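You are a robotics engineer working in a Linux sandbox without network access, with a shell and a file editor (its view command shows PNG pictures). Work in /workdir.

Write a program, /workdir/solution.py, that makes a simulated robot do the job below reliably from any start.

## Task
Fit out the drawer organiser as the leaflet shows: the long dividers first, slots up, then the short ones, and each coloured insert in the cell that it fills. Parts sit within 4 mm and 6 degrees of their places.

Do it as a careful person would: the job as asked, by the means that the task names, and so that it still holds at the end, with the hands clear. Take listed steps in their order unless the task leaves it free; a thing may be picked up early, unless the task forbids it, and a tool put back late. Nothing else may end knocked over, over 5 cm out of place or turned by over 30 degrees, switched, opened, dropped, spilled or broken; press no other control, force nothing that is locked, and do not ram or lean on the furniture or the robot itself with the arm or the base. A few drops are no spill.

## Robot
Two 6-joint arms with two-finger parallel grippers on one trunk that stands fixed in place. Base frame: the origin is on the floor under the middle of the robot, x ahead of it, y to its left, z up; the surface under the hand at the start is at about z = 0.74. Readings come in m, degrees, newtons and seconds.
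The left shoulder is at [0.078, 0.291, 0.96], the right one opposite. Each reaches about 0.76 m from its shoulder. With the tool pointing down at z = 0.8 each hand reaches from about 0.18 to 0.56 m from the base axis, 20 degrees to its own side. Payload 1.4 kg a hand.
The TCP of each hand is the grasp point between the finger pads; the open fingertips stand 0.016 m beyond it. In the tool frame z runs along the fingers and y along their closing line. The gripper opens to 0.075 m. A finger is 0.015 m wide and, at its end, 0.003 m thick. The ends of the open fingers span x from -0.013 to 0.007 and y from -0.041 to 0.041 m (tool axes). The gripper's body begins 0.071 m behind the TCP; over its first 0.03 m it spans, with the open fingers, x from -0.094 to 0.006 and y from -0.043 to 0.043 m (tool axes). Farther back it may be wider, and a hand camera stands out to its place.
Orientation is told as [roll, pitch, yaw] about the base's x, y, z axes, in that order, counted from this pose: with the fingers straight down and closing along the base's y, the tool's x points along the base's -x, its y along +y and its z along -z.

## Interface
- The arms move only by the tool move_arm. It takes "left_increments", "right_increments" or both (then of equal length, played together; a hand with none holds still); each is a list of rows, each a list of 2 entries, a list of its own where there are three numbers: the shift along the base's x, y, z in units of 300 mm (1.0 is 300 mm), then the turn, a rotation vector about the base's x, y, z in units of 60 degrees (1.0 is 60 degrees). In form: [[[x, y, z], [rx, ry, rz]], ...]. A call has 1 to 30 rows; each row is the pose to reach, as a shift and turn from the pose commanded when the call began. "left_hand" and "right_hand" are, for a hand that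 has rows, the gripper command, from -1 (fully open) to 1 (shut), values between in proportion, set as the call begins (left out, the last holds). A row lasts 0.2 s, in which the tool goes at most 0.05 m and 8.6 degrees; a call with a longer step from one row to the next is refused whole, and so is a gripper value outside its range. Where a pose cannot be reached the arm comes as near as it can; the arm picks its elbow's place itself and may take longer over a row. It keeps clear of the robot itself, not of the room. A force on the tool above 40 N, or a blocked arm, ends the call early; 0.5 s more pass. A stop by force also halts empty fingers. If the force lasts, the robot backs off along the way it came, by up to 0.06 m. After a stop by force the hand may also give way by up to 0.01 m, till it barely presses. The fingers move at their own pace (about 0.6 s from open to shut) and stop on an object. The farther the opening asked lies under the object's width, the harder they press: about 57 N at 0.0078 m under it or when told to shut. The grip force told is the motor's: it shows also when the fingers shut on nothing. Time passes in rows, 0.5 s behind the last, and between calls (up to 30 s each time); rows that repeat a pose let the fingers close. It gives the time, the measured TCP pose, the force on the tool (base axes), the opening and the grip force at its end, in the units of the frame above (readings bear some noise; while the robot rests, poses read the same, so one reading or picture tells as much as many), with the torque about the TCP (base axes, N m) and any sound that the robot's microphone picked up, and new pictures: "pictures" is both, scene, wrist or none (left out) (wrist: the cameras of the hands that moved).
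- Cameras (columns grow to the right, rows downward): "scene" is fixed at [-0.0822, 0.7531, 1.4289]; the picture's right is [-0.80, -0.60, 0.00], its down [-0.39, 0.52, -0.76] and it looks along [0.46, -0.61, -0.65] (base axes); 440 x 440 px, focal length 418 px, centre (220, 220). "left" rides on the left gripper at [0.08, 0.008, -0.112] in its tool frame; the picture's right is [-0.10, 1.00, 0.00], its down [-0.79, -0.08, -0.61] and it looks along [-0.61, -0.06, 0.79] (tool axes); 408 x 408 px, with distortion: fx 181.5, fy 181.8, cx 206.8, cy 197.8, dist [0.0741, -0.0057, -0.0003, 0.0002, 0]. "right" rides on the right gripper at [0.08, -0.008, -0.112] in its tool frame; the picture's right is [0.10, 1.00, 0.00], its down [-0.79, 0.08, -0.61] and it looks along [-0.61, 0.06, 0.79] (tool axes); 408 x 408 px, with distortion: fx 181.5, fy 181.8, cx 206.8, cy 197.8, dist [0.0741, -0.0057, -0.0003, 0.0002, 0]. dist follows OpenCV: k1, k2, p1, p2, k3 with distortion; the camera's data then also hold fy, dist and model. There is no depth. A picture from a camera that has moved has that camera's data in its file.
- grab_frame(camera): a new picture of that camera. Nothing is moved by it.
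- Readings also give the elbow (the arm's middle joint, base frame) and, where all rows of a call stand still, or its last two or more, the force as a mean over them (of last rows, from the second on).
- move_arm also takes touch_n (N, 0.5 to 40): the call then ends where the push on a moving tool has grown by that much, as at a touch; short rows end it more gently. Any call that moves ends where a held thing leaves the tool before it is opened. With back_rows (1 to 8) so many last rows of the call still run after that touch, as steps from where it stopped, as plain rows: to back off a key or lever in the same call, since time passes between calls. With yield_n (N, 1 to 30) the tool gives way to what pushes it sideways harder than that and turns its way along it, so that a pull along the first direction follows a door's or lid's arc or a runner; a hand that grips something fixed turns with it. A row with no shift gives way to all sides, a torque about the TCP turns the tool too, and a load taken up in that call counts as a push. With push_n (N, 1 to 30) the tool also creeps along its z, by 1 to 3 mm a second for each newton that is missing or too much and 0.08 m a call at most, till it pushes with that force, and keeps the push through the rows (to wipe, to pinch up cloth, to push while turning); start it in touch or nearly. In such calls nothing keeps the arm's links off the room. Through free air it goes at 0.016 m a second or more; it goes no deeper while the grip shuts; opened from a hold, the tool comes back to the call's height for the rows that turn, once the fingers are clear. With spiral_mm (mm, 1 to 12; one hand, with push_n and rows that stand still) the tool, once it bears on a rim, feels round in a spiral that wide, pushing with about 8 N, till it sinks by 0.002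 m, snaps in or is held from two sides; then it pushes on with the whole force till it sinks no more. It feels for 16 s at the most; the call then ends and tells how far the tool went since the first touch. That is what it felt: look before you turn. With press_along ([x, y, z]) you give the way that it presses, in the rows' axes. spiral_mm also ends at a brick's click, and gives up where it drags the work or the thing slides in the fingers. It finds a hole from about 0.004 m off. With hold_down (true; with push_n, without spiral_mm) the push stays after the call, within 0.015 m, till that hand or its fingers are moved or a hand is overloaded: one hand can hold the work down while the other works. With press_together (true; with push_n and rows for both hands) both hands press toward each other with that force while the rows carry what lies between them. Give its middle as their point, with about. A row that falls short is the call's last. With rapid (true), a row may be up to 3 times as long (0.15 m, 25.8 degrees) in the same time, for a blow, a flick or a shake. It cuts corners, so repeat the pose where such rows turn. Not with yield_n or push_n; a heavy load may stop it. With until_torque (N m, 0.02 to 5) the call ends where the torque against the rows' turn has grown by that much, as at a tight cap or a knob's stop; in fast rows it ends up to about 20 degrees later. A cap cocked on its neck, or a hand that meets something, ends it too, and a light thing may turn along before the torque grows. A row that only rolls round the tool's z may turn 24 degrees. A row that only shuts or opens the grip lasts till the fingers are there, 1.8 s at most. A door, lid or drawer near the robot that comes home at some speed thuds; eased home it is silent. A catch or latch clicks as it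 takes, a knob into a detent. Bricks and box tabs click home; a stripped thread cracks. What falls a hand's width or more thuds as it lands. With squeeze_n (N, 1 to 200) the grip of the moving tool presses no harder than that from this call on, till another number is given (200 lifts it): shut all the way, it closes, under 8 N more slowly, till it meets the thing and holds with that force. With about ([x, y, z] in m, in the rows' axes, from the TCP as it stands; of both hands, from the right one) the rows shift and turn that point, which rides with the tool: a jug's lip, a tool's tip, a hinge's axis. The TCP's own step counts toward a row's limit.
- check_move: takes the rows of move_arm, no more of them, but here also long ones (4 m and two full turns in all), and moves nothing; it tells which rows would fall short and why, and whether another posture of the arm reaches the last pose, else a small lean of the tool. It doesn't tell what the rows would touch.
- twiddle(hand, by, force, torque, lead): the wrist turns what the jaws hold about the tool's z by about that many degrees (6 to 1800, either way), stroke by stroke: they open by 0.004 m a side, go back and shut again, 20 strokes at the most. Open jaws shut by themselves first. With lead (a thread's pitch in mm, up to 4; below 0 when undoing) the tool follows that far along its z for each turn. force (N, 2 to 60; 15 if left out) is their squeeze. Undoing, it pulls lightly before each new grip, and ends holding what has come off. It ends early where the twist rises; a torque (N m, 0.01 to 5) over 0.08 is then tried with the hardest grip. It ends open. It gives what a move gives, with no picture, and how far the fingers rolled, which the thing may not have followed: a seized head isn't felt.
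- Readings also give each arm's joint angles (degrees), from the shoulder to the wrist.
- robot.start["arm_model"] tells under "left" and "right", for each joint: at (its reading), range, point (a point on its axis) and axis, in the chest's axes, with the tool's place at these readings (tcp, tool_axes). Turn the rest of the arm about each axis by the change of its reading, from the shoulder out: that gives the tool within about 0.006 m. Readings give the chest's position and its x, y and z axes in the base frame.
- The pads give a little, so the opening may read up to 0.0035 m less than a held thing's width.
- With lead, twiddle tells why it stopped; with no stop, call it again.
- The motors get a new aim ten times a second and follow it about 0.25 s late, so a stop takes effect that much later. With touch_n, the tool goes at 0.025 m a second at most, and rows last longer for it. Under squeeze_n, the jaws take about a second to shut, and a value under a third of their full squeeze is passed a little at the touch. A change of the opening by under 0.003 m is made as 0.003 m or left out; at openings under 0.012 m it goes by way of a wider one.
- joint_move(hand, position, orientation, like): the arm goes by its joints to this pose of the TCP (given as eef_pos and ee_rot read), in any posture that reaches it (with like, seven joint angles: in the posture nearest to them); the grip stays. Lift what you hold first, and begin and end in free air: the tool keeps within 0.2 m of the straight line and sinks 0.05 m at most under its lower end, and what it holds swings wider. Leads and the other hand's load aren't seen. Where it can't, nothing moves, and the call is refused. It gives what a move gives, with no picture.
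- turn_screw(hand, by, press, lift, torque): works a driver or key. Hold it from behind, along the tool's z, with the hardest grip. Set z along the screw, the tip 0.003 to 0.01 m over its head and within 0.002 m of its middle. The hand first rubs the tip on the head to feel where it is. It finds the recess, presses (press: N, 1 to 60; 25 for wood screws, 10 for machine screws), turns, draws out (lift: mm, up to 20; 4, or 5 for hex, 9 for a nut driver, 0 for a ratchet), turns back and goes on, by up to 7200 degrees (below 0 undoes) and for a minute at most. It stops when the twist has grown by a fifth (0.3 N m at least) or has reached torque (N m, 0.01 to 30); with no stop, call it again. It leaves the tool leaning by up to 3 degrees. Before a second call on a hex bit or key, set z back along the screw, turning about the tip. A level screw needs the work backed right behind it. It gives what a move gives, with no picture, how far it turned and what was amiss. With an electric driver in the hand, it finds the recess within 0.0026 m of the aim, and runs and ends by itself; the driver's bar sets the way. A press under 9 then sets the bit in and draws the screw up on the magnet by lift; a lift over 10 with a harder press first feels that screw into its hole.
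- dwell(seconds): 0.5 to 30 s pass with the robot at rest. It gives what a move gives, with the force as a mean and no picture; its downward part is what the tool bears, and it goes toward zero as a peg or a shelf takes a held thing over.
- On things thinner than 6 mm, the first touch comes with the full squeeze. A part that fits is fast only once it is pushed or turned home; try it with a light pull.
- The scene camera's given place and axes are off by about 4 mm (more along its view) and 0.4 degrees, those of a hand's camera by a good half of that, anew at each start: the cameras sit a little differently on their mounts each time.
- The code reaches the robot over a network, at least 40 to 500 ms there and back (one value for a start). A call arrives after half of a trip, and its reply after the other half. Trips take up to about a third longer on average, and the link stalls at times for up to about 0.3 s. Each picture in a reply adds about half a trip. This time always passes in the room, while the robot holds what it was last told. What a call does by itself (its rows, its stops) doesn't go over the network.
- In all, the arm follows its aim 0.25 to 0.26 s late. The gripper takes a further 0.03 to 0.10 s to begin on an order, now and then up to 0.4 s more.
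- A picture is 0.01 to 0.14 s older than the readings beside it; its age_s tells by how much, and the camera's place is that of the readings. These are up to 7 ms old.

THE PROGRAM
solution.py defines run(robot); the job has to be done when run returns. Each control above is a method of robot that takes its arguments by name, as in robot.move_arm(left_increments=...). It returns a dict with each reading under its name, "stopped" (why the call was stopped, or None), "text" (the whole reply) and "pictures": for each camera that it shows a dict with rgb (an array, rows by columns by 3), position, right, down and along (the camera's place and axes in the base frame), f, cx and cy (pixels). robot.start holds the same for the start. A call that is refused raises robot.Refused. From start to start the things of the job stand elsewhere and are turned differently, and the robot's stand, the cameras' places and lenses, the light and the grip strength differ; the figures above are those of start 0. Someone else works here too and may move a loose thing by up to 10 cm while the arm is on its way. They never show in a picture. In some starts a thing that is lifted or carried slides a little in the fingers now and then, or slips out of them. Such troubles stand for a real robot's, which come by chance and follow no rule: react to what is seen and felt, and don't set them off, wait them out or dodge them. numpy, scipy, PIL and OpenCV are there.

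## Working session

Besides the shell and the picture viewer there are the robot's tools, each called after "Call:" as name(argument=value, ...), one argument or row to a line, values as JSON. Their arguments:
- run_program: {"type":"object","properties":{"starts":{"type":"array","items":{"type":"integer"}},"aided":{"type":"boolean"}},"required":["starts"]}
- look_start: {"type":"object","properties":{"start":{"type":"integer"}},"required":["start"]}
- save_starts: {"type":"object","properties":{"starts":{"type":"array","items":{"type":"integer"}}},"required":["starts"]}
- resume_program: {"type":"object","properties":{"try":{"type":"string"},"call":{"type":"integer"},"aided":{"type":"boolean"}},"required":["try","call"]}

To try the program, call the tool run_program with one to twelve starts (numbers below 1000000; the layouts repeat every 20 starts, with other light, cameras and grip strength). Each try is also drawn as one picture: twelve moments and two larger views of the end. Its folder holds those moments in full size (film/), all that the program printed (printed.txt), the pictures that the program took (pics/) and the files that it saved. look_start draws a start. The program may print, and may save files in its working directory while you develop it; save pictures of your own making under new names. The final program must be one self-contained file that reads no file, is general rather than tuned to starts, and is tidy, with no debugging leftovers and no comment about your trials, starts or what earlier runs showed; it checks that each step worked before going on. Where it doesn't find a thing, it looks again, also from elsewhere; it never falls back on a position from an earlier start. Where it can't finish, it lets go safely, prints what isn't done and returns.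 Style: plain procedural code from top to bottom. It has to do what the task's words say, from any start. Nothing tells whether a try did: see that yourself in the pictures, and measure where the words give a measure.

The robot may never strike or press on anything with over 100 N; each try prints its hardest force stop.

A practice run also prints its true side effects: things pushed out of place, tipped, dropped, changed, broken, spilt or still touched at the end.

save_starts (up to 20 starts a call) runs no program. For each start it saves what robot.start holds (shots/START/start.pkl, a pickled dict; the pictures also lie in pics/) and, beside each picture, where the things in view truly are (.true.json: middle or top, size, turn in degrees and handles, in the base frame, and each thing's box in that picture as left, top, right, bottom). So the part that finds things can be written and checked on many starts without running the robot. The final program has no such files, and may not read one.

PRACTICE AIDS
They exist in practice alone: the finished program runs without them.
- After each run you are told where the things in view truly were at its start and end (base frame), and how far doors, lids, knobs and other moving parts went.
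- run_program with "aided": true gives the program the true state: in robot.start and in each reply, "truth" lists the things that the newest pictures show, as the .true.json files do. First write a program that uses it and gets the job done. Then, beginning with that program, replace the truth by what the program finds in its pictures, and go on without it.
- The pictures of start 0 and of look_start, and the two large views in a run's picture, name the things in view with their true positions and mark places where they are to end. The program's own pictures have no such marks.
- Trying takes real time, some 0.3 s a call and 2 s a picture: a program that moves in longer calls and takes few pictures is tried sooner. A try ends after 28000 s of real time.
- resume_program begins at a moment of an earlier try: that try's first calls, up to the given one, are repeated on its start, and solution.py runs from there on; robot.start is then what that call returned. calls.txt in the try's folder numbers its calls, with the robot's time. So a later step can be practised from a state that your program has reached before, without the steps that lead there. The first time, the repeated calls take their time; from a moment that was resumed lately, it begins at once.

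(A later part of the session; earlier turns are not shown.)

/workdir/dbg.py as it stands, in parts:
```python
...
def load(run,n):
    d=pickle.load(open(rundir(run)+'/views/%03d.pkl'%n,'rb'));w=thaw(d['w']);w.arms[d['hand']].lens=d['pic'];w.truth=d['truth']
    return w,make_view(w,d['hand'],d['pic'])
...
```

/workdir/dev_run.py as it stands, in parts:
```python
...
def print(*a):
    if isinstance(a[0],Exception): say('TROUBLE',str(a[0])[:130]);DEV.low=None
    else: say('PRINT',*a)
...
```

```bash
cd /workdir && cat src/i_work.py
```

```text
# ---------------------------------------------------------------- handling the parts

DEPTH = (CASE["top"] - CASE["floor"]) / 1000
WIGGLE = np.array([(0, 0), (1, 0), (0.7, 0.7), (0, 1), (-0.7, 0.7), (-1, 0), (-0.7, -0.7), (0, -1), (0.7, -0.7), (0, 0)])


def lose(w, part):
    forget(w, part)
    raise Trouble(f"the {part.name} part is not where it should be")


def grips_it(w, hand, part):
    width = widths(part, invert(within(w, part, hand)))
    return max(0.4 * width, width - 0.006) < w.arms[hand].opening < width + 0.003


def check_hold(w, part):
    if not grips_it(w, part.parent, part):
        lose(w, part)


def study(w, view, part, suspect=False):
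    """Learn from the things that stand still, then see whether the part is where it should be."""
    view.shows = {thing.name: recognise(w, view, thing, but=part) for thing in (w.case, w.rack) if thing is not part}
    return recognise(w, view, part, suspect=suspect or is_held(part) and part.parent != view.hand)


def fumble(w, hand, part):
    """A grip has failed: back off, and don't trust the part's pose any longer."""
    shun(w, hand, w.arms[hand].q)
    let_go(w, hand, SPARE * (w.arms[hand].opening < 0.012))
    if part is not w.case and not is_held(part):
        forget(w, part)
    raise Trouble(f"the {hand} hand missed the {part.name} part")


def take(w, hand, part, grip):
    """Shut a hand on a part."""
    solids = surroundings(w, but=[part])
    spare = next((spare for spare in (SPARE, 0.75 * SPARE)
                  if box_gap(hand_balls(pose_of(w, part) @ grip, open_for(part, grip, spare)), solids) > 0), SPARE / 2)
    set_jaws(w, hand, max(open_for(part, grip, spare), spare + 0.006))
    for _ in range(4):
        aim = pose_of(w, part) @ grip
        travel(w, hand, motors(w, hand, aim @ BACK_OFF))
        view = snap(w, hand)
        if not study(w, view, part, suspect=True) and not is_held(part):
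            lose(w, part)
        if part.name in INSERTS and part.votes < 10:
            check_direction(w, view, part)
        if tip_miss(pose_of(w, part) @ grip, aim) > 0.03:
            raise Trouble(f"the {part.name} part has moved")
        if tip_miss(pose_of(w, part) @ grip, aim) < 0.005:
            break
    aim = pose_of(w, part) @ grip
    settle(w, hand, aim @ shift(z=-0.032), 0.2 * spare, tries=4)
    for tolerance in (0.0035, 0.005, 0.006):
        settle(w, hand, pose_of(w, part) @ grip, 0.002, tries=3)
        study(w, snap(w, hand), part)
        if tip_miss(pose_of(w, part) @ grip, aim) > 0.015:
            shun(w, hand, w.arms[hand].q)
            raise Trouble(f"the {part.name} part has moved")
        if tip_miss(pose_of(w, hand), pose_of(w, part) @ grip) < tolerance:
            break
    else:
        fumble(w, hand, part)
    set_jaws(w, hand, 0, squeeze=20 if part.name in INSERTS and widths(part, grip) > 0.01 else 200)
    if not grips_it(w, hand, part):
        fumble(w, hand, part)


def now_held(w, hand, part, grip):
    """The pads have turned the part flat between them; along them it is where it was seen."""
    slid = to_twist(invert(grip) @ invert(within(w, part, hand))) * [1, 0, 1, 0, 1, 0]
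    grip = grip @ from_twist(slid)
    put(w, part, invert(grip), doubt_about(spread([1.5, 0.8, 1.5], [0.7, 1, 0.7]), grip), hand)


def let_go(w, hand, spare=SPARE):
    relax(w, hand)
    set_jaws(w, hand, max(w.arms[hand].opening, 0.005) + spare)
    w.arms[hand].leads = LEADS.copy()
    back = BACK_OFF[2, 3] * (2 if w.arms[hand].opening > 0.045 else 1)
    ways = np.array([pose_of(w, hand) @ shift(z=back), shift(z=-back) @ pose_of(w, hand)])
    glide(w, hand, ways[np.argmin(effort(w, hand, ways, TRUNK, READY) + [0, 20])])


def pick(w, hand, part, grip):
    take(w, hand, part, grip)
    if part.origin is None:
        part.origin = pose_of(w, part)
    above = LIFT @ pose_of(w, hand)
    now_held(w, hand, part, grip)
    glide(w, hand, above)
    check_hold(w, part)
    study(w, snap(w, hand), part, suspect=True)


def raise_clear(w, part):
    """Lift a held part till it is above everything on the table."""
    rise = TABLE + 0.085 - carry(pose_of(w, part), corners(part))[:, 2].min()
    if rise > 0.005:
        lift(w, part.parent, rise)


def inspect(w, part, keep_off=()):
    """The other hand looks at a held part from the side; None if it finds no place to look from."""
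    seen = None
    for _ in range(3):
        view = go_and_see(w, OTHER[part.parent], [part, w.case] if len(keep_off) else [part], keep_off)
        check_hold(w, part)
        seen = view and study(w, view, part)
        if seen:
            if part.name not in INSERTS:
                check_direction(w, view, part)
            break
        if view:
            loosen(w, part, 2 * leeway(w, part))
    return seen


def hand_over(w, part, place, grip):
    giver, taker = part.parent, OTHER[part.parent]
    travel(w, giver, motors(w, giver, place @ invert(within(w, part, giver))))
    if inspect(w, part) is False:
        shun(w, giver, w.arms[giver].q)
        raise Trouble(f"the {part.name} part is not seen in the {giver} hand")
    study(w, snap(w, giver), part)
    take(w, taker, part, grip)
    now_held(w, taker, part, grip)
    let_go(w, giver)
    check_hold(w, part)


def cocked(part, corner, degrees, inset):
    """The pose that tips a part onto one of its lower corners, this far in from where that corner belongs."""
    foot, (x, y) = shift(*corners(part)[corner]), CORNERS[corner]
    return shift(-x * inset, -y * inset) @ foot @ turn("y", x * degrees) @ turn("x", -y * degrees) @ invert(foot)


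def lower(w, part, goal):
    """Set a held part into its seat: a divider straight down, an insert with one corner first."""
    hand, feet, insert = part.parent, corners(part)[:4], part.name in INSERTS
    bottom, near_enough, tolerance = (0.002, 0.008, 0.003) if insert else (-0.002, 0.003, np.array([0.0022, 0.0018]))
    eyes, tried = [hand], np.zeros(4)

    def tool(height, tip=np.eye(4)):
        return shift(z=height) @ pose_of(w, w.case) @ goal @ tip @ invert(within(w, part, hand))

    def offsets(tip=np.eye(4)):
        return carry(invert(goal) @ within(w, part, w.case), feet) - carry(tip, feet)

    def look():
        check_hold(w, part)
        views = [snap(w, eye) for eye in eyes]
        for view in views:
            study(w, view, part)
        if not any(view.shows["case"] for view in views):
            lose(w, w.case)

    def best_corner():
        ways = [(corner, degrees) for corner in range(4) for degrees in (8, 5, 0)]
        poses = np.array([tool(DEPTH, cocked(part, corner, degrees, 0)) for corner, degrees in ways])
        costs = effort(w, hand, poses, surroundings(w, but=[part]), READY) + [tried[corner] + (8 - degrees) / 3 for corner, degrees in ways]
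        corner, degrees = ways[costs.argmin()]
        tried[corner] += 0.5
        return [cocked(part, corner, *shape) for shape in ((degrees, degrees / 3000), (degrees, -degrees / 3500), (0, -degrees / 4000))]

    def lined_up(tip, slack):
        for heights in ((0.021, 0.014), (0.009, 0.004)):
            for height in heights:
                nudge(w, hand, tool(DEPTH + height, tip))
            look()
        return (np.abs(offsets(tip)[:, :2]) < tolerance + slack).all()

    def goes_in(tips):
        glide(w, hand, shift(z=DEPTH - (0.0045 if insert else 0.01) - offsets(tips[0])[:, 2].mean()) @ pose_of(w, hand), pace=0.1)
        if insert:
            glide(w, hand, tool(DEPTH - 0.0045, tips[1]), tool(DEPTH - 0.014, tips[2]), pace=0.1)
        look()
        for push, radius in () if insert else ((0.009, 0.003), (0.016, 0.004)):
            if offsets()[:, 2].max() > DEPTH - 0.005:
                glide(w, hand, *shift(*radius * WIGGLE.T) @ tool(DEPTH - push), pace=0.05)
                look()
        if offsets()[:, 2].max() > DEPTH - 0.003:
            return False
        for extra in (0, 0.006, 0.014):
            glide(w, hand, tool(bottom - extra), pace=0.2)
            if offsets()[:, 2].max() < near_enough:
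                break
        look()
        return offsets()[:, 2].max() < 0.011

    for attempt in range(6):
        tips = best_corner() if insert else [np.eye(4)]
        postures = motors(w, hand, np.array([tool(LIFT[2, 3], tips[0]), tool(DEPTH, tips[0]), tool(0)]))
        if attempt == 0 or insert:
            travel(w, hand, postures[0])
        if attempt % 2 == 0 or insert:
            eyes = [hand, OTHER[hand]] if inspect(w, part, keep_off=postures[1:]) else [hand]
        if lined_up(tips[0], 0.0002 * attempt) and goes_in(tips):
            break
        lift(w, hand, LIFT[2, 3] - offsets()[:, 2].min(), pace=0.3)
    else:
        shun(w, hand, w.arms[hand].q)
        raise Trouble(f"the {part.name} part does not go in")
    seated = doubt_about(spread(1, 1) if insert else spread([0.6, 0.25, 0.2], [0.4, 0.1, 0.1]))
    put(w, part, goal, seated, w.case)
    loosen(w, w.case, 0.05 * leeway(w, w.case))
    let_go(w, hand, 0.011)
    study(w, snap(w, eyes[-1]), part, suspect=True)
    if offsets()[:, 2].max() < 0.004 and np.abs(offsets()).max() < 0.008:
        put(w, part, goal, seated, w.case)


def set_down(w, part, route=None):
    """Stand a held part on the table."""
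    hand, spot = part.parent, plan_spot(w, part, route)
    if spot is None:
        raise Trouble(f"no room to put the {part.name} part down")
    tool = spot @ invert(within(w, part, hand))
    travel(w, hand, motors(w, hand, LIFT @ tool))
    glide(w, hand, shift(z=-0.004) @ tool, pace=0.2)
    hand_down(w, part, None, 2 * leeway(w, part))
    let_go(w, hand)
    if not study(w, snap(w, hand), part, suspect=True):
        lose(w, part)


def bring(w, part, route):
    """Take a part from where it is to its goal in the case, or to a spot where it can be gripped better."""
    if not is_held(part):
        cost, hand, grip = plan_pick(w, part, route)
        if not np.isfinite(cost):
            lose(w, part)
        pick(w, hand, part, grip)
    if part.name in DIVIDER:
        loosen(w, part, 3 * leeway(w, part))
        if not inspect(w, part):
            lift(w, part.parent, 0.03)
    raise_clear(w, part)
    for _ in range(4):
        cost, handover = plan_onward(w, part, route)
        if cost > (1.5 * REGRIP_COST if part.name in INSERTS else 200):
            break
        if handover is None:
            return lower(w, part, route.goal)
        hand_over(w, part, *handover)
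    set_down(w, part, route)


def drag_case(w, step):
    """Pinch a wall of the case and slide it over the table."""
    cost, hand, grip = plan_drag(w, step)
    if not np.isfinite(cost):
        raise Trouble("no way to take hold of the case")
    travel(w, OTHER[hand], HOME)
    take(w, hand, w.case, grip)
    arm, start, before = w.arms[hand], pose_of(w, hand), pose_of(w, w.case)
    goal, extra = motors(w, hand, shift(*step) @ start), np.zeros(6)
    try:
        for _ in range(8):
            follow(w, hand, [goal + extra], pace=0.2)
            if (start[:3, 3] + step - pose_of(w, hand)[:3, 3]) @ step / length(step) < 0.004:
                break
            extra = np.clip(extra + 0.7 * (goal - arm.q), -7, 7)
    finally:
        gone = (pose_of(w, hand) - start)[:3, 3] * [1, 1, 0]
        w.dragged += gone
        w.case.pose = shift(*gone) @ w.case.pose
        loosen(w, w.case, leeway(w, w.case))
    let_go(w, hand)
    study(w, snap(w, hand), w.case)
    for _ in range(2):
        view = go_and_see(w, hand, [w.case])
        if view:
            study(w, view, w.case)
    w.dragged += (pose_of(w, w.case) - before)[:3, 3] * [1, 1, 0] - gone
    travel(w, hand, HOME)


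# ---------------------------------------------------------------- the job

MOST_STEPS = 50


def sits_at(w, part, goal):
    return (is_found(part) and is_found(w.case) and not is_held(part)
            and np.abs(carry(within(w, part, w.case) - goal, corners(part))).max() < 0.004)


def occupant(w, seat):
    """The part that sits in a seat, or None."""
    return next((part for part in w.kinds[seat.kind] for goal in seat.goals if sits_at(w, part, goal)), None)


def open_seats(w):
    return [seat for seat in w.seats if occupant(w, seat) is None]


def choose(w, seats):
    """The part and the route for the next seat, so that the others of its kind can be filled easily too."""
    loose = [part for part in w.things if any(part.name == seat.kind for seat in seats)
             and not any(part is occupant(w, seat) for seat in w.seats)]
    urgent = [part for part in loose if is_held(part)] or [part for part in loose if part.origin is not None]
    seats = sorted(seats, key=lambda seat: (seat.kind not in [part.name for part in urgent], seat.tries))
    seats = [seat for seat in seats if seat.kind == seats[0].kind]
    parts = [part for part in loose if part.name == seats[0].kind]
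    routes = [[plan_route(w, parts[0], goal) for goal in seat.goals] for seat in seats]
    if urgent and is_held(urgent[0]):
        costs = [[plan_onward(w, urgent[0], route)[0] + 3 * seat.tries for route in ways] for seat, ways in zip(seats, routes)]
        seat, way = np.unravel_index(np.argmin(costs), np.shape(costs))
        return seats[seat], urgent[0], routes[seat][way]
    costs = np.minimum([[[plan_pick(w, part, route)[0] for route in ways] for part in parts] for ways in routes], 200)
    matching = linear_sum_assignment(costs.min(2))[1]
    seat = next((seat for seat, i in enumerate(matching) if parts[i].origin is not None and costs[seat, i].min() < 60), 0)
    return seats[seat], parts[matching[seat]], routes[seat][costs[seat, matching[seat]].argmin()]


def fill_next(w):
    """Fill one seat of the first stage that isn't complete."""
    seats = open_seats(w)
    step = plan_pull(w, seats)
    if step.any() and np.isfinite(plan_drag(w, step)[0]):
        drag_case(w, step)
    seats = [seat for seat in seats if seat.stage == seats[0].stage]
    for part in w.things:
        if is_held(part) and not any(part.name == seat.kind for seat in seats):
            set_down(w, part)
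    seat, part, route = choose(w, seats)
    seat.tries += 1
    bring(w, part, route)


def clear_hands(w):
    """Lift what a hand holds out of the way, and take each empty hand home."""
    for part in w.things:
        if is_held(part) and not grips_it(w, part.parent, part):
            forget(w, part)
    for hand in sorted(HANDS, key=lambda hand: len(children(w, hand))):
        for part in children(w, hand):
            raise_clear(w, part)
        if not children(w, hand):
            if clearance(w, hand, w.arms[hand].q) < 0.015:
                let_go(w, hand, 0.011 * (w.arms[hand].opening < 0.012))
            travel(w, hand, HOME)
            set_jaws(w, hand, READY)
        reset_aim(w, hand)


def take_stock(w):
    """Make sure of the case and the rack, now and then of the arms too, and find again whatever is lost."""
    for thing in (w.case, w.rack):
        if is_found(thing):
            hand = near_hand(pose_of(w, thing))
            view = go_and_see(w, hand, [thing], nearest=0.2) if not children(w, hand) else None
            if view and recognise(w, view, thing) is False:
                forget(w, thing)
    search(w, HANDS, [w.case, w.rack])
    if w.troubles % 4 == 3:
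        calibrate(w)
    for part in w.dividers + w.inserts:
        if not is_found(part):
            hunt(w, part)


def leave(w):
    """Put down whatever is still held and take the hands out of the way."""
    for _ in range(3):
        try:
            clear_hands(w)
            for part in w.things:
                if is_held(part):
                    set_down(w, part)
                    clear_hands(w)
            return
        except (Trouble, w.robot.Refused) as trouble:
            print(trouble)


def run(robot):
    w = new_world(robot)
    upset = True
    for steps_left in range(MOST_STEPS, 0, -1):
        try:
            if upset:
                clear_hands(w)
                (survey if w.area is None else take_stock)(w)
                upset = False
            elif open_seats(w) and steps_left > 5:
                fill_next(w)
            elif length(w.dragged) > 0.025:
                drag_case(w, -w.dragged)
            else:
                break
        except (Trouble, robot.Refused) as trouble:
            print(trouble)
            upset, w.troubles = True, w.troubles + 1
    leave(w)
    for seat in open_seats(w):
        print(f"not done: a {seat.kind} {'insert' if seat.kind in INSERTS else 'divider'} is not in its place")
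    if length(w.dragged) > 0.025:
        print("not done: the case is not back where it stood")
```

```bash
cd /workdir
python3 -c "import ast;ast.parse(open('solution.py').read())"
```

```text
(no output)
```

Call:
run_program(
  starts=[100,101,102,103,104,105,106,107,108,109,110,111],
)

```text
start 100: the program ran to its end; ended at 715 s after 483 calls; force stops 0; side effects: none; picture: runs/033_start100/film.png
truly, at the start (base frame, m): bamboo case middle [0.383, 0.053, 0.769], turned -89.0 degrees; long divider middle [0.437, 0.495, 0.774], turned -9.0 degrees; long divider middle [0.429, 0.447, 0.774], turned 171.0 degrees; short divider middle [0.421, 0.4, 0.774], turned -9.0 degrees; short divider middle [0.413, 0.353, 0.774], turned -9.0 degrees; short divider middle [0.405, 0.305, 0.774], turned 171.0 degrees; red insert middle [0.388, -0.225, 0.783], turned -133.0 degrees; yellow insert middle [0.538, -0.366, 0.783], turned 140.0 degrees; green insert middle [0.381, -0.341, 0.783], turned 123.0 degrees; blue insert middle [0.565, -0.217, 0.78], turned 82.0 degrees; bin board middle [0.424, -0.25, 0.744], turned -92.0 degrees; divider board middle [0.421, 0.4, 0.752], turned -99.0 degrees; leaflet middle [0.722, 0.057, 0.873], turned -90.0 degrees
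truly, at the end (base frame, m): bamboo case middle [0.383, 0.053, 0.769], turned -89.0 degrees; long divider middle [0.402, 0.053, 0.773], turned -89.0 degrees; long divider middle [0.327, 0.052, 0.773], turned -89.0 degrees; short divider middle [0.384, -0.003, 0.773], turned 1.0 degrees; short divider middle [0.383, 0.082, 0.773], turned 1.0 degrees; short divider middle [0.381, 0.153, 0.773], turned 1.0 degrees; red insert middle [0.446, 0.182, 0.782], turned -89.0 degrees; yellow insert middle [0.367, 0.04, 0.782], turned -89.0 degrees; green insert middle [0.302, -0.054, 0.782], turned -89.0 degrees; blue insert middle [0.298, 0.117, 0.782], turned 91.0 degrees; bin board middle [0.424, -0.25, 0.744], turned -92.0 degrees; divider board middle [0.421, 0.4, 0.752], turned -99.0 degrees

start 101: the program ran to its end; ended at 769 s after 505 calls; force stops 0; side effects: none; picture: runs/033_start101/film.png
truly, at the start (base frame, m): bamboo case middle [0.466, -0.138, 0.769], turned -94.0 degrees; long divider middle [0.428, 0.293, 0.774], turned -5.0 degrees; long divider middle [0.423, 0.245, 0.774], turned 175.0 degrees; short divider middle [0.419, 0.198, 0.774], turned -5.0 degrees; short divider middle [0.415, 0.15, 0.774], turned -5.0 degrees; short divider middle [0.411, 0.102, 0.774], turned 175.0 degrees; red insert middle [0.376, -0.394, 0.783], turned 109.0 degrees; yellow insert middle [0.553, -0.573, 0.783], turned 104.0 degrees; green insert middle [0.417, -0.522, 0.783], turned -68.0 degrees; blue insert middle [0.488, -0.384, 0.783], turned -75.0 degrees; divider board middle [0.419, 0.198, 0.752], turned -95.0 degrees; bin board middle [0.444, -0.481, 0.744], turned -81.0 degrees
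truly, at the end (base frame, m): bamboo case middle [0.465, -0.138, 0.769], turned -94.0 degrees; long divider middle [0.409, -0.134, 0.773], turned -94.0 degrees; long divider middle [0.485, -0.139, 0.773], turned -94.0 degrees; short divider middle [0.472, -0.039, 0.773], turned -4.0 degrees; short divider middle [0.467, -0.109, 0.773], turned -4.0 degrees; short divider middle [0.461, -0.194, 0.773], turned -4.0 degrees; red insert middle [0.541, -0.015, 0.782], turned -93.0 degrees; yellow insert middle [0.446, -0.152, 0.782], turned -94.0 degrees; green insert middle [0.375, -0.238, 0.782], turned 86.0 degrees; blue insert middle [0.385, -0.069, 0.782], turned -94.0 degrees; divider board middle [0.419, 0.198, 0.752], turned -95.0 degrees; bin board middle [0.444, -0.481, 0.744], turned -81.0 degrees; leaflet middle [0.721, -0.145, 0.873], turned -93.0 degrees
the right hand missed the red part

start 102: the program ran to its end; ended at 933 s after 570 calls; force stops 0; side effects: none; picture: runs/033_start102/film.png
truly, at the start (base frame, m): bamboo case middle [0.572, -0.169, 0.769], turned 0.0 degrees; long divider middle [0.536, 0.314, 0.774], turned 3.0 degrees; long divider middle [0.539, 0.267, 0.774], turned -177.0 degrees; short divider middle [0.541, 0.219, 0.774], turned 3.0 degrees; short divider middle [0.544, 0.171, 0.774], turned 3.0 degrees; short divider middle [0.546, 0.123, 0.774], turned -177.0 degrees; red insert middle [0.545, -0.407, 0.783], turned 73.0 degrees; yellow insert middle [0.687, -0.519, 0.783], turned 128.0 degrees; green insert middle [0.451, -0.551, 0.783], turned -21.0 degrees; blue insert middle [0.675, -0.422, 0.783], turned 12.0 degrees; divider board middle [0.541, 0.219, 0.752], turned -87.0 degrees
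truly, at the end (base frame, m): bamboo case middle [0.565, -0.166, 0.769], turned 1.0 degrees; long divider middle [0.564, -0.147, 0.773], turned 1.0 degrees; long divider middle [0.566, -0.222, 0.773], turned 1.0 degrees; short divider middle [0.621, -0.165, 0.773], turned 91.0 degrees; short divider middle [0.465, -0.168, 0.773], turned 91.0 degrees; short divider middle [0.536, -0.166, 0.773], turned 91.0 degrees; red insert middle [0.435, -0.103, 0.782], turned -180.0 degrees; yellow insert middle [0.579, -0.183, 0.782], turned -178.0 degrees; green insert middle [0.672, -0.248, 0.782], turned 0.0 degrees; blue insert middle [0.5, -0.251, 0.782], turned 1.0 degrees; divider board middle [0.541, 0.219, 0.752], turned -87.0 degrees; bin board middle [0.575, -0.498, 0.744], turned -94.0 degrees

start 103: the program ran to its end; ended at 625 s after 413 calls; force stops 0; side effects: none; picture: runs/033_start103/film.png
truly, at the start (base frame, m): bamboo case middle [0.414, -0.024, 0.769], turned -92.0 degrees; long divider middle [0.399, 0.408, 0.774], turned 7.0 degrees; long divider middle [0.405, 0.361, 0.774], turned -173.0 degrees; short divider middle [0.41, 0.313, 0.774], turned 7.0 degrees; short divider middle [0.416, 0.265, 0.774], turned 7.0 degrees; short divider middle [0.421, 0.218, 0.774], turned -173.0 degrees; red insert middle [0.407, -0.355, 0.783], turned -172.0 degrees; yellow insert middle [0.538, -0.363, 0.783], turned 46.0 degrees; green insert middle [0.288, -0.454, 0.778], turned -56.0 degrees; blue insert middle [0.512, -0.259, 0.783], turned -17.0 degrees; divider board middle [0.41, 0.313, 0.752], turned -83.0 degrees; bin board middle [0.444, -0.374, 0.744], turned -80.0 degrees; leaflet middle [0.715, -0.03, 0.873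], turned -86.0 degrees
truly, at the end (base frame, m): bamboo case middle [0.414, -0.024, 0.769], turned -92.0 degrees; long divider middle [0.358, -0.022, 0.773], turned -92.0 degrees; long divider middle [0.433, -0.024, 0.773], turned -92.0 degrees; short divider middle [0.417, 0.076, 0.773], turned -2.0 degrees; short divider middle [0.415, 0.005, 0.773], turned -2.0 degrees; short divider middle [0.413, -0.08, 0.773], turned -2.0 degrees; red insert middle [0.484, 0.103, 0.782], turned -93.0 degrees; yellow insert middle [0.396, -0.038, 0.782], turned 88.0 degrees; green insert middle [0.328, -0.128, 0.782], turned 88.0 degrees; blue insert middle [0.333, 0.042, 0.782], turned 88.0 degrees; divider board middle [0.41, 0.313, 0.752], turned -83.0 degrees; bin board middle [0.444, -0.374, 0.744], turned -80.0 degrees

start 104: the program ran to its end; ended at 702 s after 432 calls; force stops 0; side effects: none; picture: runs/033_start104/film.png
truly, at the start (base frame, m): bamboo case middle [0.402, 0.073, 0.769], turned -5.0 degrees; long divider middle [0.401, 0.493, 0.774], turned 0.0 degrees; long divider middle [0.402, 0.445, 0.774], turned -180.0 degrees; short divider middle [0.402, 0.397, 0.774], turned 0.0 degrees; short divider middle [0.402, 0.349, 0.774], turned 0.0 degrees; short divider middle [0.402, 0.301, 0.774], turned -180.0 degrees; red insert middle [0.42, -0.359, 0.783], turned 2.0 degrees; yellow insert middle [0.506, -0.316, 0.783], turned 111.0 degrees; green insert middle [0.342, -0.371, 0.783], turned 104.0 degrees; blue insert middle [0.472, -0.157, 0.783], turned 159.0 degrees; bin board middle [0.402, -0.267, 0.744], turned -83.0 degrees; divider board middle [0.402, 0.397, 0.752], turned -90.0 degrees
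truly, at the end (base frame, m): bamboo case middle [0.402, 0.073, 0.769], turned -5.0 degrees; long divider middle [0.403, 0.092, 0.773], turned -5.0 degrees; long divider middle [0.397, 0.017, 0.773], turned -5.0 degrees; short divider middle [0.457, 0.068, 0.773], turned 85.0 degrees; short divider middle [0.373, 0.075, 0.773], turned 85.0 degrees; short divider middle [0.303, 0.081, 0.773], turned 85.0 degrees; red insert middle [0.278, 0.149, 0.782], turned 175.0 degrees; yellow insert middle [0.412, 0.054, 0.782], turned 176.0 degrees; green insert middle [0.501, -0.021, 0.782], turned 176.0 degrees; blue insert middle [0.331, -0.005, 0.782], turned 174.0 degrees; bin board middle [0.402, -0.267, 0.744], turned -83.0 degrees; divider board middle [0.402, 0.397, 0.752], turned -90.0 degrees

start 105: the program ran to its end; ended at 971 s after 606 calls; force stops 0; side effects: none; picture: runs/033_start105/film.png
truly, at the start (base frame, m): bamboo case middle [0.428, -0.035, 0.769], turned 85.0 degrees; long divider middle [0.412, 0.406, 0.774], turned 7.0 degrees; long divider middle [0.417, 0.358, 0.774], turned -173.0 degrees; short divider middle [0.423, 0.31, 0.774], turned 7.0 degrees; short divider middle [0.428, 0.263, 0.774], turned 7.0 degrees; short divider middle [0.434, 0.215, 0.774], turned -173.0 degrees; red insert middle [0.475, -0.287, 0.783], turned 143.0 degrees; yellow insert middle [0.557, -0.427, 0.782], turned 135.0 degrees; green insert middle [0.29, -0.399, 0.782], turned 13.0 degrees; blue insert middle [0.453, -0.485, 0.781], turned 78.0 degrees; divider board middle [0.423, 0.31, 0.752], turned -83.0 degrees; bin board middle [0.425, -0.354, 0.744], turned -93.0 degrees
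truly, at the end (base frame, m): bamboo case middle [0.425, -0.039, 0.769], turned 83.0 degrees; long divider middle [0.406, -0.036, 0.773], turned 83.0 degrees; long divider middle [0.48, -0.046, 0.773], turned 83.0 degrees; short divider middle [0.421, -0.067, 0.773], turned 173.0 degrees; short divider middle [0.432, 0.017, 0.773], turned 173.0 degrees; short divider middle [0.412, -0.138, 0.773], turned 173.0 degrees; red insert middle [0.344, -0.16, 0.782], turned 83.0 degrees; yellow insert middle [0.445, -0.028, 0.782], turned -97.0 degrees; green insert middle [0.522, 0.056, 0.782], turned 83.0 degrees; blue insert middle [0.5, -0.113, 0.782], turned 84.0 degrees; divider board middle [0.423, 0.31, 0.752], turned -83.0 degrees; bin board middle [0.425, -0.354, 0.744], turned -93.0 degrees; leaflet middle [0.725, -0.101, 0.873], turned -98.0 degrees
the blue part has moved

start 106: the program ran to its end; ended at 928 s after 485 calls; force stops 0; side effects: none; picture: runs/033_start106/film.png
truly, at the start (base frame, m): bamboo case middle [0.52, 0.041, 0.769], turned -174.0 degrees; long divider middle [0.512, 0.431, 0.774], turned 5.0 degrees; long divider middle [0.516, 0.383, 0.774], turned -175.0 degrees; short divider middle [0.521, 0.335, 0.774], turned 5.0 degrees; short divider middle [0.526, 0.287, 0.774], turned 5.0 degrees; short divider middle [0.53, 0.24, 0.774], turned -175.0 degrees; red insert middle [0.484, -0.229, 0.783], turned -95.0 degrees; yellow insert middle [0.62, -0.363, 0.783], turned -24.0 degrees; green insert middle [0.485, -0.374, 0.783], turned -98.0 degrees; blue insert middle [0.584, -0.219, 0.783], turned 125.0 degrees; divider board middle [0.521, 0.335, 0.752], turned -85.0 degrees; bin board middle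 [0.556, -0.294, 0.744], turned -76.0 degrees
truly, at the end (base frame, m): bamboo case middle [0.518, 0.04, 0.769], turned -173.0 degrees; long divider middle [0.52, 0.02, 0.773], turned -173.0 degrees; long divider middle [0.511, 0.095, 0.773], turned -173.0 degrees; short divider middle [0.546, 0.043, 0.773], turned -83.0 degrees; short divider middle [0.617, 0.051, 0.773], turned -83.0 degrees; short divider middle [0.462, 0.033, 0.773], turned -83.0 degrees; red insert middle [0.652, -0.013, 0.782], turned -173.0 degrees; yellow insert middle [0.501, 0.057, 0.782], turned 7.0 degrees; green insert middle [0.4, 0.111, 0.782], turned 6.0 degrees; blue insert middle [0.572, 0.131, 0.782], turned -174.0 degrees; divider board middle [0.521, 0.335, 0.752], turned -84.0 degrees; bin board middle [0.556, -0.294, 0.744], turned -76.0 degrees

start 107: the program ran to its end; ended at 1232 s after 668 calls; force stops 0; side effects: none; picture: runs/033_start107/film.png
truly, at the start (base frame, m): bamboo case middle [0.461, -0.054, 0.769], turned -172.0 degrees; long divider middle [0.485, 0.386, 0.774], turned -4.0 degrees; long divider middle [0.481, 0.338, 0.774], turned 176.0 degrees; short divider middle [0.478, 0.29, 0.774], turned -4.0 degrees; short divider middle [0.474, 0.242, 0.774], turned -4.0 degrees; short divider middle [0.471, 0.195, 0.774], turned 176.0 degrees; red insert middle [0.454, -0.261, 0.783], turned -166.0 degrees; yellow insert middle [0.57, -0.309, 0.783], turned 25.0 degrees; green insert middle [0.333, -0.36, 0.782], turned 43.0 degrees; blue insert middle [0.428, -0.424, 0.783], turned -152.0 degrees; divider board middle [0.478, 0.29, 0.752], turned -94.0 degrees; bin board middle [0.473, -0.361, 0.744], turned -104.0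 degrees
truly, at the end (base frame, m): bamboo case middle [0.452, -0.077, 0.769], turned -180.0 degrees; long divider middle [0.452, -0.097, 0.773], turned -180.0 degrees; long divider middle [0.451, -0.022, 0.773], turned -179.0 degrees; short divider middle [0.48, -0.077, 0.773], turned -90.0 degrees; short divider middle [0.551, -0.077, 0.773], turned -90.0 degrees; short divider middle [0.395, -0.078, 0.773], turned -90.0 degrees; red insert middle [0.581, -0.142, 0.782], turned -180.0 degrees; yellow insert middle [0.437, -0.058, 0.782], turned 0.0 degrees; green insert middle [0.345, 0.005, 0.782], turned 1.0 degrees; blue insert middle [0.515, 0.009, 0.782], turned -180.0 degrees; divider board middle [0.478, 0.291, 0.752], turned -94.0 degrees; bin board middle [0.473, -0.361, 0.744], turned -104.0 degrees
the right arm was stopped: out of reach
the long part is not where it should be

start 108: the program ran to its end; ended at 1053 s after 596 calls; force stops 0; side effects: none; picture: runs/033_start108/film.png
truly, at the start (base frame, m): bamboo case middle [0.524, -0.088, 0.769], turned -94.0 degrees; long divider middle [0.441, 0.322, 0.774], turned 2.0 degrees; long divider middle [0.442, 0.274, 0.774], turned -178.0 degrees; short divider middle [0.444, 0.226, 0.774], turned 2.0 degrees; short divider middle [0.445, 0.178, 0.774], turned 2.0 degrees; short divider middle [0.446, 0.13, 0.774], turned -178.0 degrees; red insert middle [0.393, -0.373, 0.783], turned -85.0 degrees; yellow insert middle [0.498, -0.499, 0.783], turned -180.0 degrees; green insert middle [0.343, -0.483, 0.783], turned -106.0 degrees; blue insert middle [0.476, -0.317, 0.783], turned 5.0 degrees; divider board middle [0.444, 0.226, 0.752], turned -88.0 degrees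; bin board middle [0.458, -0.428, 0.744], turned -85.0 degrees
truly, at the end (base frame, m): bamboo case middle [0.524, -0.089, 0.769], turned -95.0 degrees; long divider middle [0.468, -0.084, 0.773], turned -95.0 degrees; long divider middle [0.543, -0.09, 0.773], turned -95.0 degrees; short divider middle [0.533, 0.011, 0.773], turned -5.0 degrees; short divider middle [0.527, -0.06, 0.773], turned -5.0 degrees; short divider middle [0.519, -0.145, 0.773], turned -5.0 degrees; red insert middle [0.6, 0.033, 0.782], turned -96.0 degrees; yellow insert middle [0.505, -0.101, 0.782], turned -96.0 degrees; green insert middle [0.431, -0.189, 0.782], turned 85.0 degrees; blue insert middle [0.445, -0.016, 0.782], turned 84.0 degrees; divider board middle [0.443, 0.226, 0.752], turned -88.0 degrees; bin board middle [0.458, -0.428, 0.744], turned -85.0 degrees
the red part has moved
the red part has moved

start 109: the program ran to its end; ended at 840 s after 540 calls; force stops 0; side effects: none; picture: runs/033_start109/film.png
truly, at the start (base frame, m): bamboo case middle [0.395, 0.009, 0.769], turned 11.0 degrees; long divider middle [0.438, 0.431, 0.774], turned -17.0 degrees; long divider middle [0.424, 0.386, 0.774], turned 163.0 degrees; short divider middle [0.41, 0.34, 0.774], turned -17.0 degrees; short divider middle [0.396, 0.294, 0.774], turned -17.0 degrees; short divider middle [0.382, 0.248, 0.774], turned 163.0 degrees; red insert middle [0.432, -0.238, 0.783], turned -104.0 degrees; yellow insert middle [0.462, -0.379, 0.783], turned 96.0 degrees; green insert middle [0.298, -0.407, 0.781], turned 173.0 degrees; blue insert middle [0.353, -0.326, 0.783], turned 178.0 degrees; divider board middle [0.41, 0.34, 0.752], turned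 -107.0 degrees; bin board middle [0.444, -0.342, 0.744], turned -97.0 degrees
truly, at the end (base frame, m): bamboo case middle [0.395, 0.009, 0.769], turned 11.0 degrees; long divider middle [0.392, 0.027, 0.773], turned 11.0 degrees; long divider middle [0.406, -0.046, 0.773], turned 11.0 degrees; short divider middle [0.451, 0.02, 0.773], turned 101.0 degrees; short divider middle [0.367, 0.003, 0.773], turned 101.0 degrees; short divider middle [0.297, -0.01, 0.773], turned 101.0 degrees; red insert middle [0.257, 0.048, 0.782], turned 11.0 degrees; yellow insert middle [0.411, -0.007, 0.782], turned -168.0 degrees; green insert middle [0.516, -0.054, 0.782], turned 12.0 degrees; blue insert middle [0.35, -0.087, 0.782], turned -169.0 degrees; divider board middle [0.41, 0.34, 0.752], turned -107.0 degrees; bin board middle [0.444, -0.342, 0.744], turned -97.0 degrees
the short part has moved

start 110: the program ran to its end; ended at 883 s after 572 calls; force stops 0; side effects: none; picture: runs/033_start110/film.png
truly, at the start (base frame, m): bamboo case middle [0.556, -0.174, 0.769], turned -4.0 degrees; long divider middle [0.567, 0.313, 0.774], turned -8.0 degrees; long divider middle [0.561, 0.265, 0.774], turned 172.0 degrees; short divider middle [0.554, 0.218, 0.774], turned -8.0 degrees; short divider middle [0.548, 0.17, 0.774], turned -8.0 degrees; short divider middle [0.542, 0.122, 0.774], turned 172.0 degrees; red insert middle [0.534, -0.368, 0.783], turned -98.0 degrees; yellow insert middle [0.671, -0.522, 0.783], turned 144.0 degrees; green insert middle [0.557, -0.542, 0.783], turned -49.0 degrees; blue insert middle [0.672, -0.379, 0.783], turned -25.0 degrees; bin board middle [0.581, -0.445, 0.744], turned -89.0 degrees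; divider board middle [0.554, 0.218, 0.752], turned -98.0 degrees
truly, at the end (base frame, m): bamboo case middle [0.529, -0.109, 0.769], turned -4.0 degrees; long divider middle [0.53, -0.09, 0.773], turned -4.0 degrees; long divider middle [0.525, -0.165, 0.773], turned -4.0 degrees; short divider middle [0.585, -0.113, 0.773], turned 86.0 degrees; short divider middle [0.429, -0.102, 0.773], turned 86.0 degrees; short divider middle [0.5, -0.107, 0.773], turned 86.0 degrees; red insert middle [0.406, -0.034, 0.782], turned -4.0 degrees; yellow insert middle [0.541, -0.129, 0.782], turned 176.0 degrees; green insert middle [0.631, -0.199, 0.782], turned -4.0 degrees; blue insert middle [0.459, -0.189, 0.782], turned -4.0 degrees; divider board middle [0.554, 0.217, 0.752], turned -98.0 degrees; bin board middle [0.581, -0.445, 0.744], turned -89.0 degrees
the case part is not where it should be
the short part is not where it should be

start 111: the program ran to its end; ended at 620 s after 394 calls; force stops 0; side effects: none; picture: runs/033_start111/film.png
truly, at the start (base frame, m): bamboo case middle [0.404, -0.096, 0.769], turned -178.0 degrees; long divider middle [0.436, 0.331, 0.774], turned -2.0 degrees; long divider middle [0.434, 0.283, 0.774], turned 178.0 degrees; short divider middle [0.433, 0.235, 0.774], turned -2.0 degrees; short divider middle [0.432, 0.187, 0.774], turned -2.0 degrees; short divider middle [0.43, 0.139, 0.774], turned 178.0 degrees; red insert middle [0.304, -0.326, 0.783], turned -140.0 degrees; yellow insert middle [0.498, -0.529, 0.783], turned 62.0 degrees; green insert middle [0.317, -0.504, 0.783], turned 29.0 degrees; blue insert middle [0.51, -0.416, 0.783], turned 175.0 degrees; divider board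 middle [0.433, 0.235, 0.752], turned -92.0 degrees; bin board middle [0.406, -0.419, 0.744], turned -107.0 degrees; leaflet middle [0.718, -0.09, 0.873], turned -90.0 degrees
truly, at the end (base frame, m): bamboo case middle [0.404, -0.096, 0.769], turned -178.0 degrees; long divider middle [0.405, -0.116, 0.773], turned -178.0 degrees; long divider middle [0.402, -0.041, 0.773], turned -178.0 degrees; short divider middle [0.349, -0.099, 0.773], turned -88.0 degrees; short divider middle [0.434, -0.095, 0.773], turned -88.0 degrees; short divider middle [0.504, -0.093, 0.773], turned -88.0 degrees; red insert middle [0.535, -0.157, 0.782], turned -179.0 degrees; yellow insert middle [0.391, -0.079, 0.782], turned -178.0 degrees; green insert middle [0.294, -0.018, 0.782], turned 2.0 degrees; blue insert middle [0.465, -0.01, 0.782], turned -179.0 degrees; divider board middle [0.433, 0.235, 0.752], turned -92.0 degrees; bin board middle [0.406, -0.419, 0.744], turned -107.0 degrees; leaflet middle [0.718, -0.09, 0.873], turned -90.0 degrees
```

```bash
cd /workdir && ls runs/033_start110 && cat runs/033_start110/printed.txt | head; ls runs/033_start110/film; ls runs/033_start110/pics | wc -l; head -5 runs/033_start110/calls.txt
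```

```text
calls.txt
film
film.png
pics
printed.txt
solution.py
the case part is not where it should be
the short part is not where it should be
00_0s.png
01_25s.png
02_71s.png
03_118s.png
04_153s.png
05_215s.png
06_273s.png
07_377s.png
08_471s.png
09_586s.png
10_813s.png
11_883s.png
414
1 1.6 s move_arm
2 3.0 s move_arm
3 3.7 s joint_move
4 5.1 s move_arm
5 6.3 s move_arm
```

View /workdir/runs/033_start110/film.png

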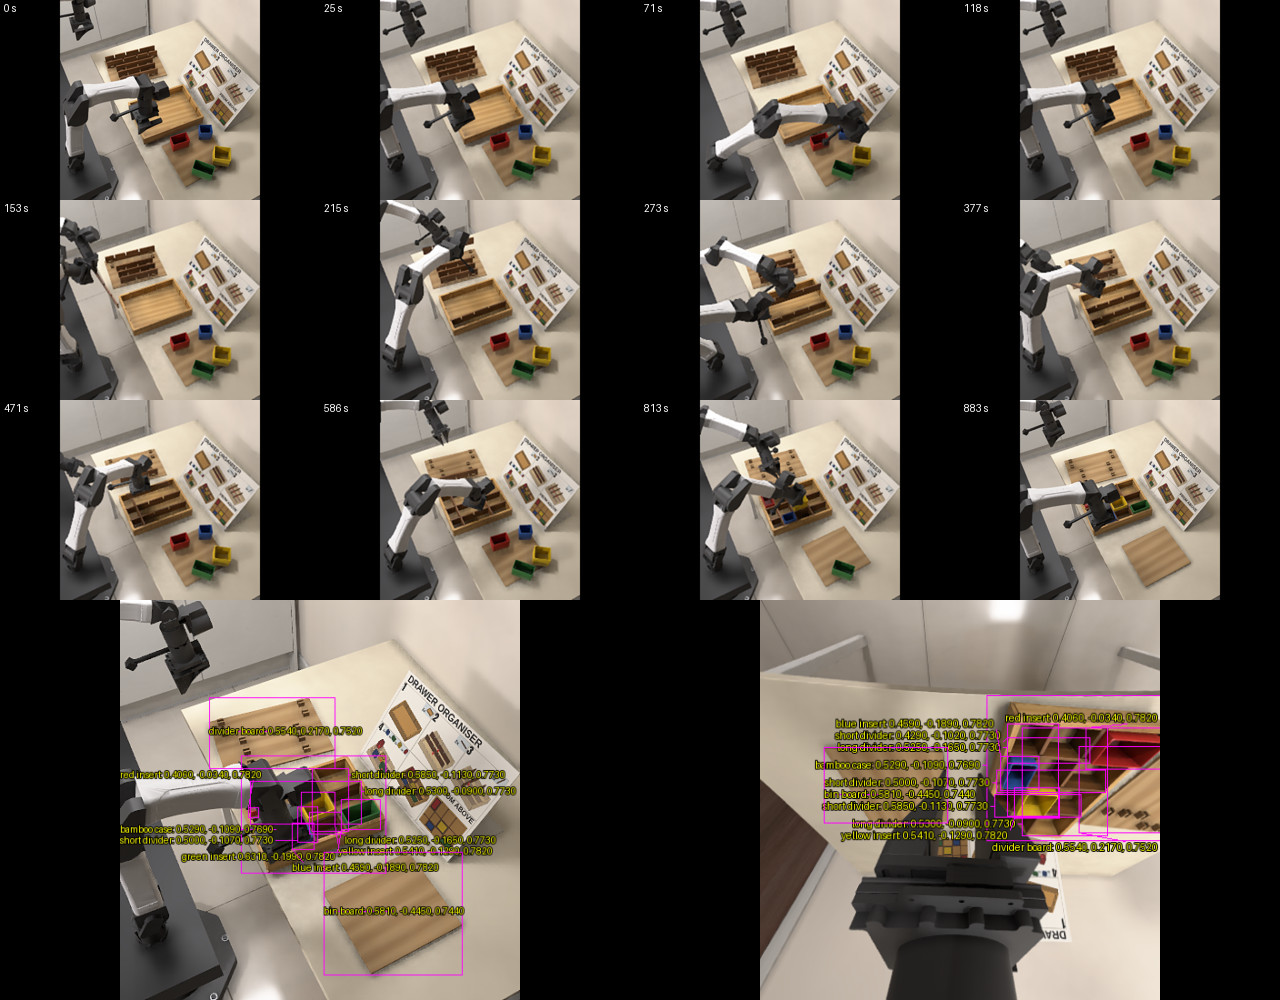

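```bash
cd /workdir && awk '$2>60 && $2<135' runs/033_start110/calls.txt | tr '\n' ';' ; echo; ls runs/033_start110/pics | head -70 | tr '\n' ' '; cat mont.py
```

```text
33 61.6 s move_arm;34 61.6 s grab_frame;35 65.7 s move_arm;36 65.8 s grab_frame;37 71.4 s move_arm;38 71.5 s grab_frame;39 75.3 s move_arm;40 97.5 s move_arm;41 98.5 s move_arm;42 102.0 s move_arm;43 102.1 s grab_frame;44 103.9 s move_arm;45 104.9 s move_arm;46 105.7 s joint_move;47 109.4 s move_arm;48 110.5 s move_arm;49 111.3 s joint_move;50 113.3 s move_arm;51 113.4 s grab_frame;52 115.6 s move_arm;53 115.7 s grab_frame;54 118.3 s move_arm;55 120.1 s move_arm;56 123.4 s move_arm;57 123.4 s grab_frame;58 125.5 s move_arm;59 127.7 s move_arm;60 127.7 s grab_frame;61 129.3 s move_arm;62 131.7 s move_arm;63 131.7 s grab_frame;
000_left.json 000_left.png 000_right.json 000_right.png 000_scene.json 000_scene.png 009_left.json 009_left.png 012_left.json 012_left.png 016_right.json 016_right.png 018_right.json 018_right.png 022_left.json 022_left.png 025_left.json 025_left.png 027_left.json 027_left.png 030_left.json 030_left.png 034_left.json 034_left.png 036_left.json 036_left.png 040_right.json 040_right.png 043_right.json 043_right.png 045_right.json 045_right.png 048_right.json 048_right.png 054_right.json 054_right.png 064_left.json 064_left.png 066_left.json 066_left.png 071_left.json 071_left.png 075_left.json 075_left.png 078_left.json 078_left.png 081_right.json 081_right.png 087_right.json 087_right.png 088_left.json 088_left.png 093_right.json 093_right.png 098_right.json 098_right.png 111_left.json 111_left.png 114_right.json 114_right.png 115_left.json 115_left.png 119_right.json 119_right.png 120_left.json 120_left.png 122_right.json 122_right.png 123_left.json 123_left.png import sys,cv2,numpy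 as np
def mont(files,out,cols=3,sc=1.4,crop=None):
    ims=[]
    for f in files:
        im=cv2.imread(f) if isinstance(f,str) else f
        if crop: im=im[crop[1]:crop[3],crop[0]:crop[2]]
        im=cv2.resize(im,None,fx=sc,fy=sc,interpolation=cv2.INTER_CUBIC)
        if isinstance(f,str): cv2.putText(im,f.split('/')[-1][:-4],(3,14),0,0.5,(255,0,255),1)
        ims.append(im)
    H=max(i.shape[0] for i in ims);W=max(i.shape[1] for i in ims)
    ims=[cv2.copyMakeBorder(i,0,H-i.shape[0],0,W-i.shape[1],0) for i in ims]
    while len(ims)%cols: ims.append(np.zeros_like(ims[0]))
    cv2.imwrite(out,np.vstack([np.hstack(ims[i:i+cols]) for i in range(0,len(ims),cols)]))
if __name__=='__main__':
    crop=None;a=sys.argv[1:]
    if a[3].startswith('c='): crop=list(map(int,a[3][2:].split(',')));a.pop(3)
    mont(a[3:],a[0],int(a[1]),float(a[2]),crop)
```

```bash
cd /workdir && P=runs/033_start110/pics; python3 mont.py v/a.png 3 1.0 $P/045_right.png $P/048_right.png $P/054_right.png $P/064_left.png runs/033_start110/film/02_71s.png runs/033_start110/film/03_118s.png; python3 - <<'EOF'
import json
for n in ('043_right','045_right','048_right','054_right','064_left'):
    d=json.load(open(f'runs/033_start110/pics/{n}.json'));print(n,{k:d[k] for k in d if k in('position','time_s','age_s')})
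EOF
```

```text
043_right {'position': [0.601, -0.3817, 0.9206], 'age_s': 0.038}
045_right {'position': [0.3649, -0.4383, 1.0001], 'age_s': 0.03}
048_right {'position': [0.5222, -0.4472, 0.9168], 'age_s': 0.039}
054_right {'position': [0.4019, -0.2486, 0.9491], 'age_s': 0.051}
064_left {'position': [0.2155, 0.2818, 1.0163], 'age_s': 0.024}
```

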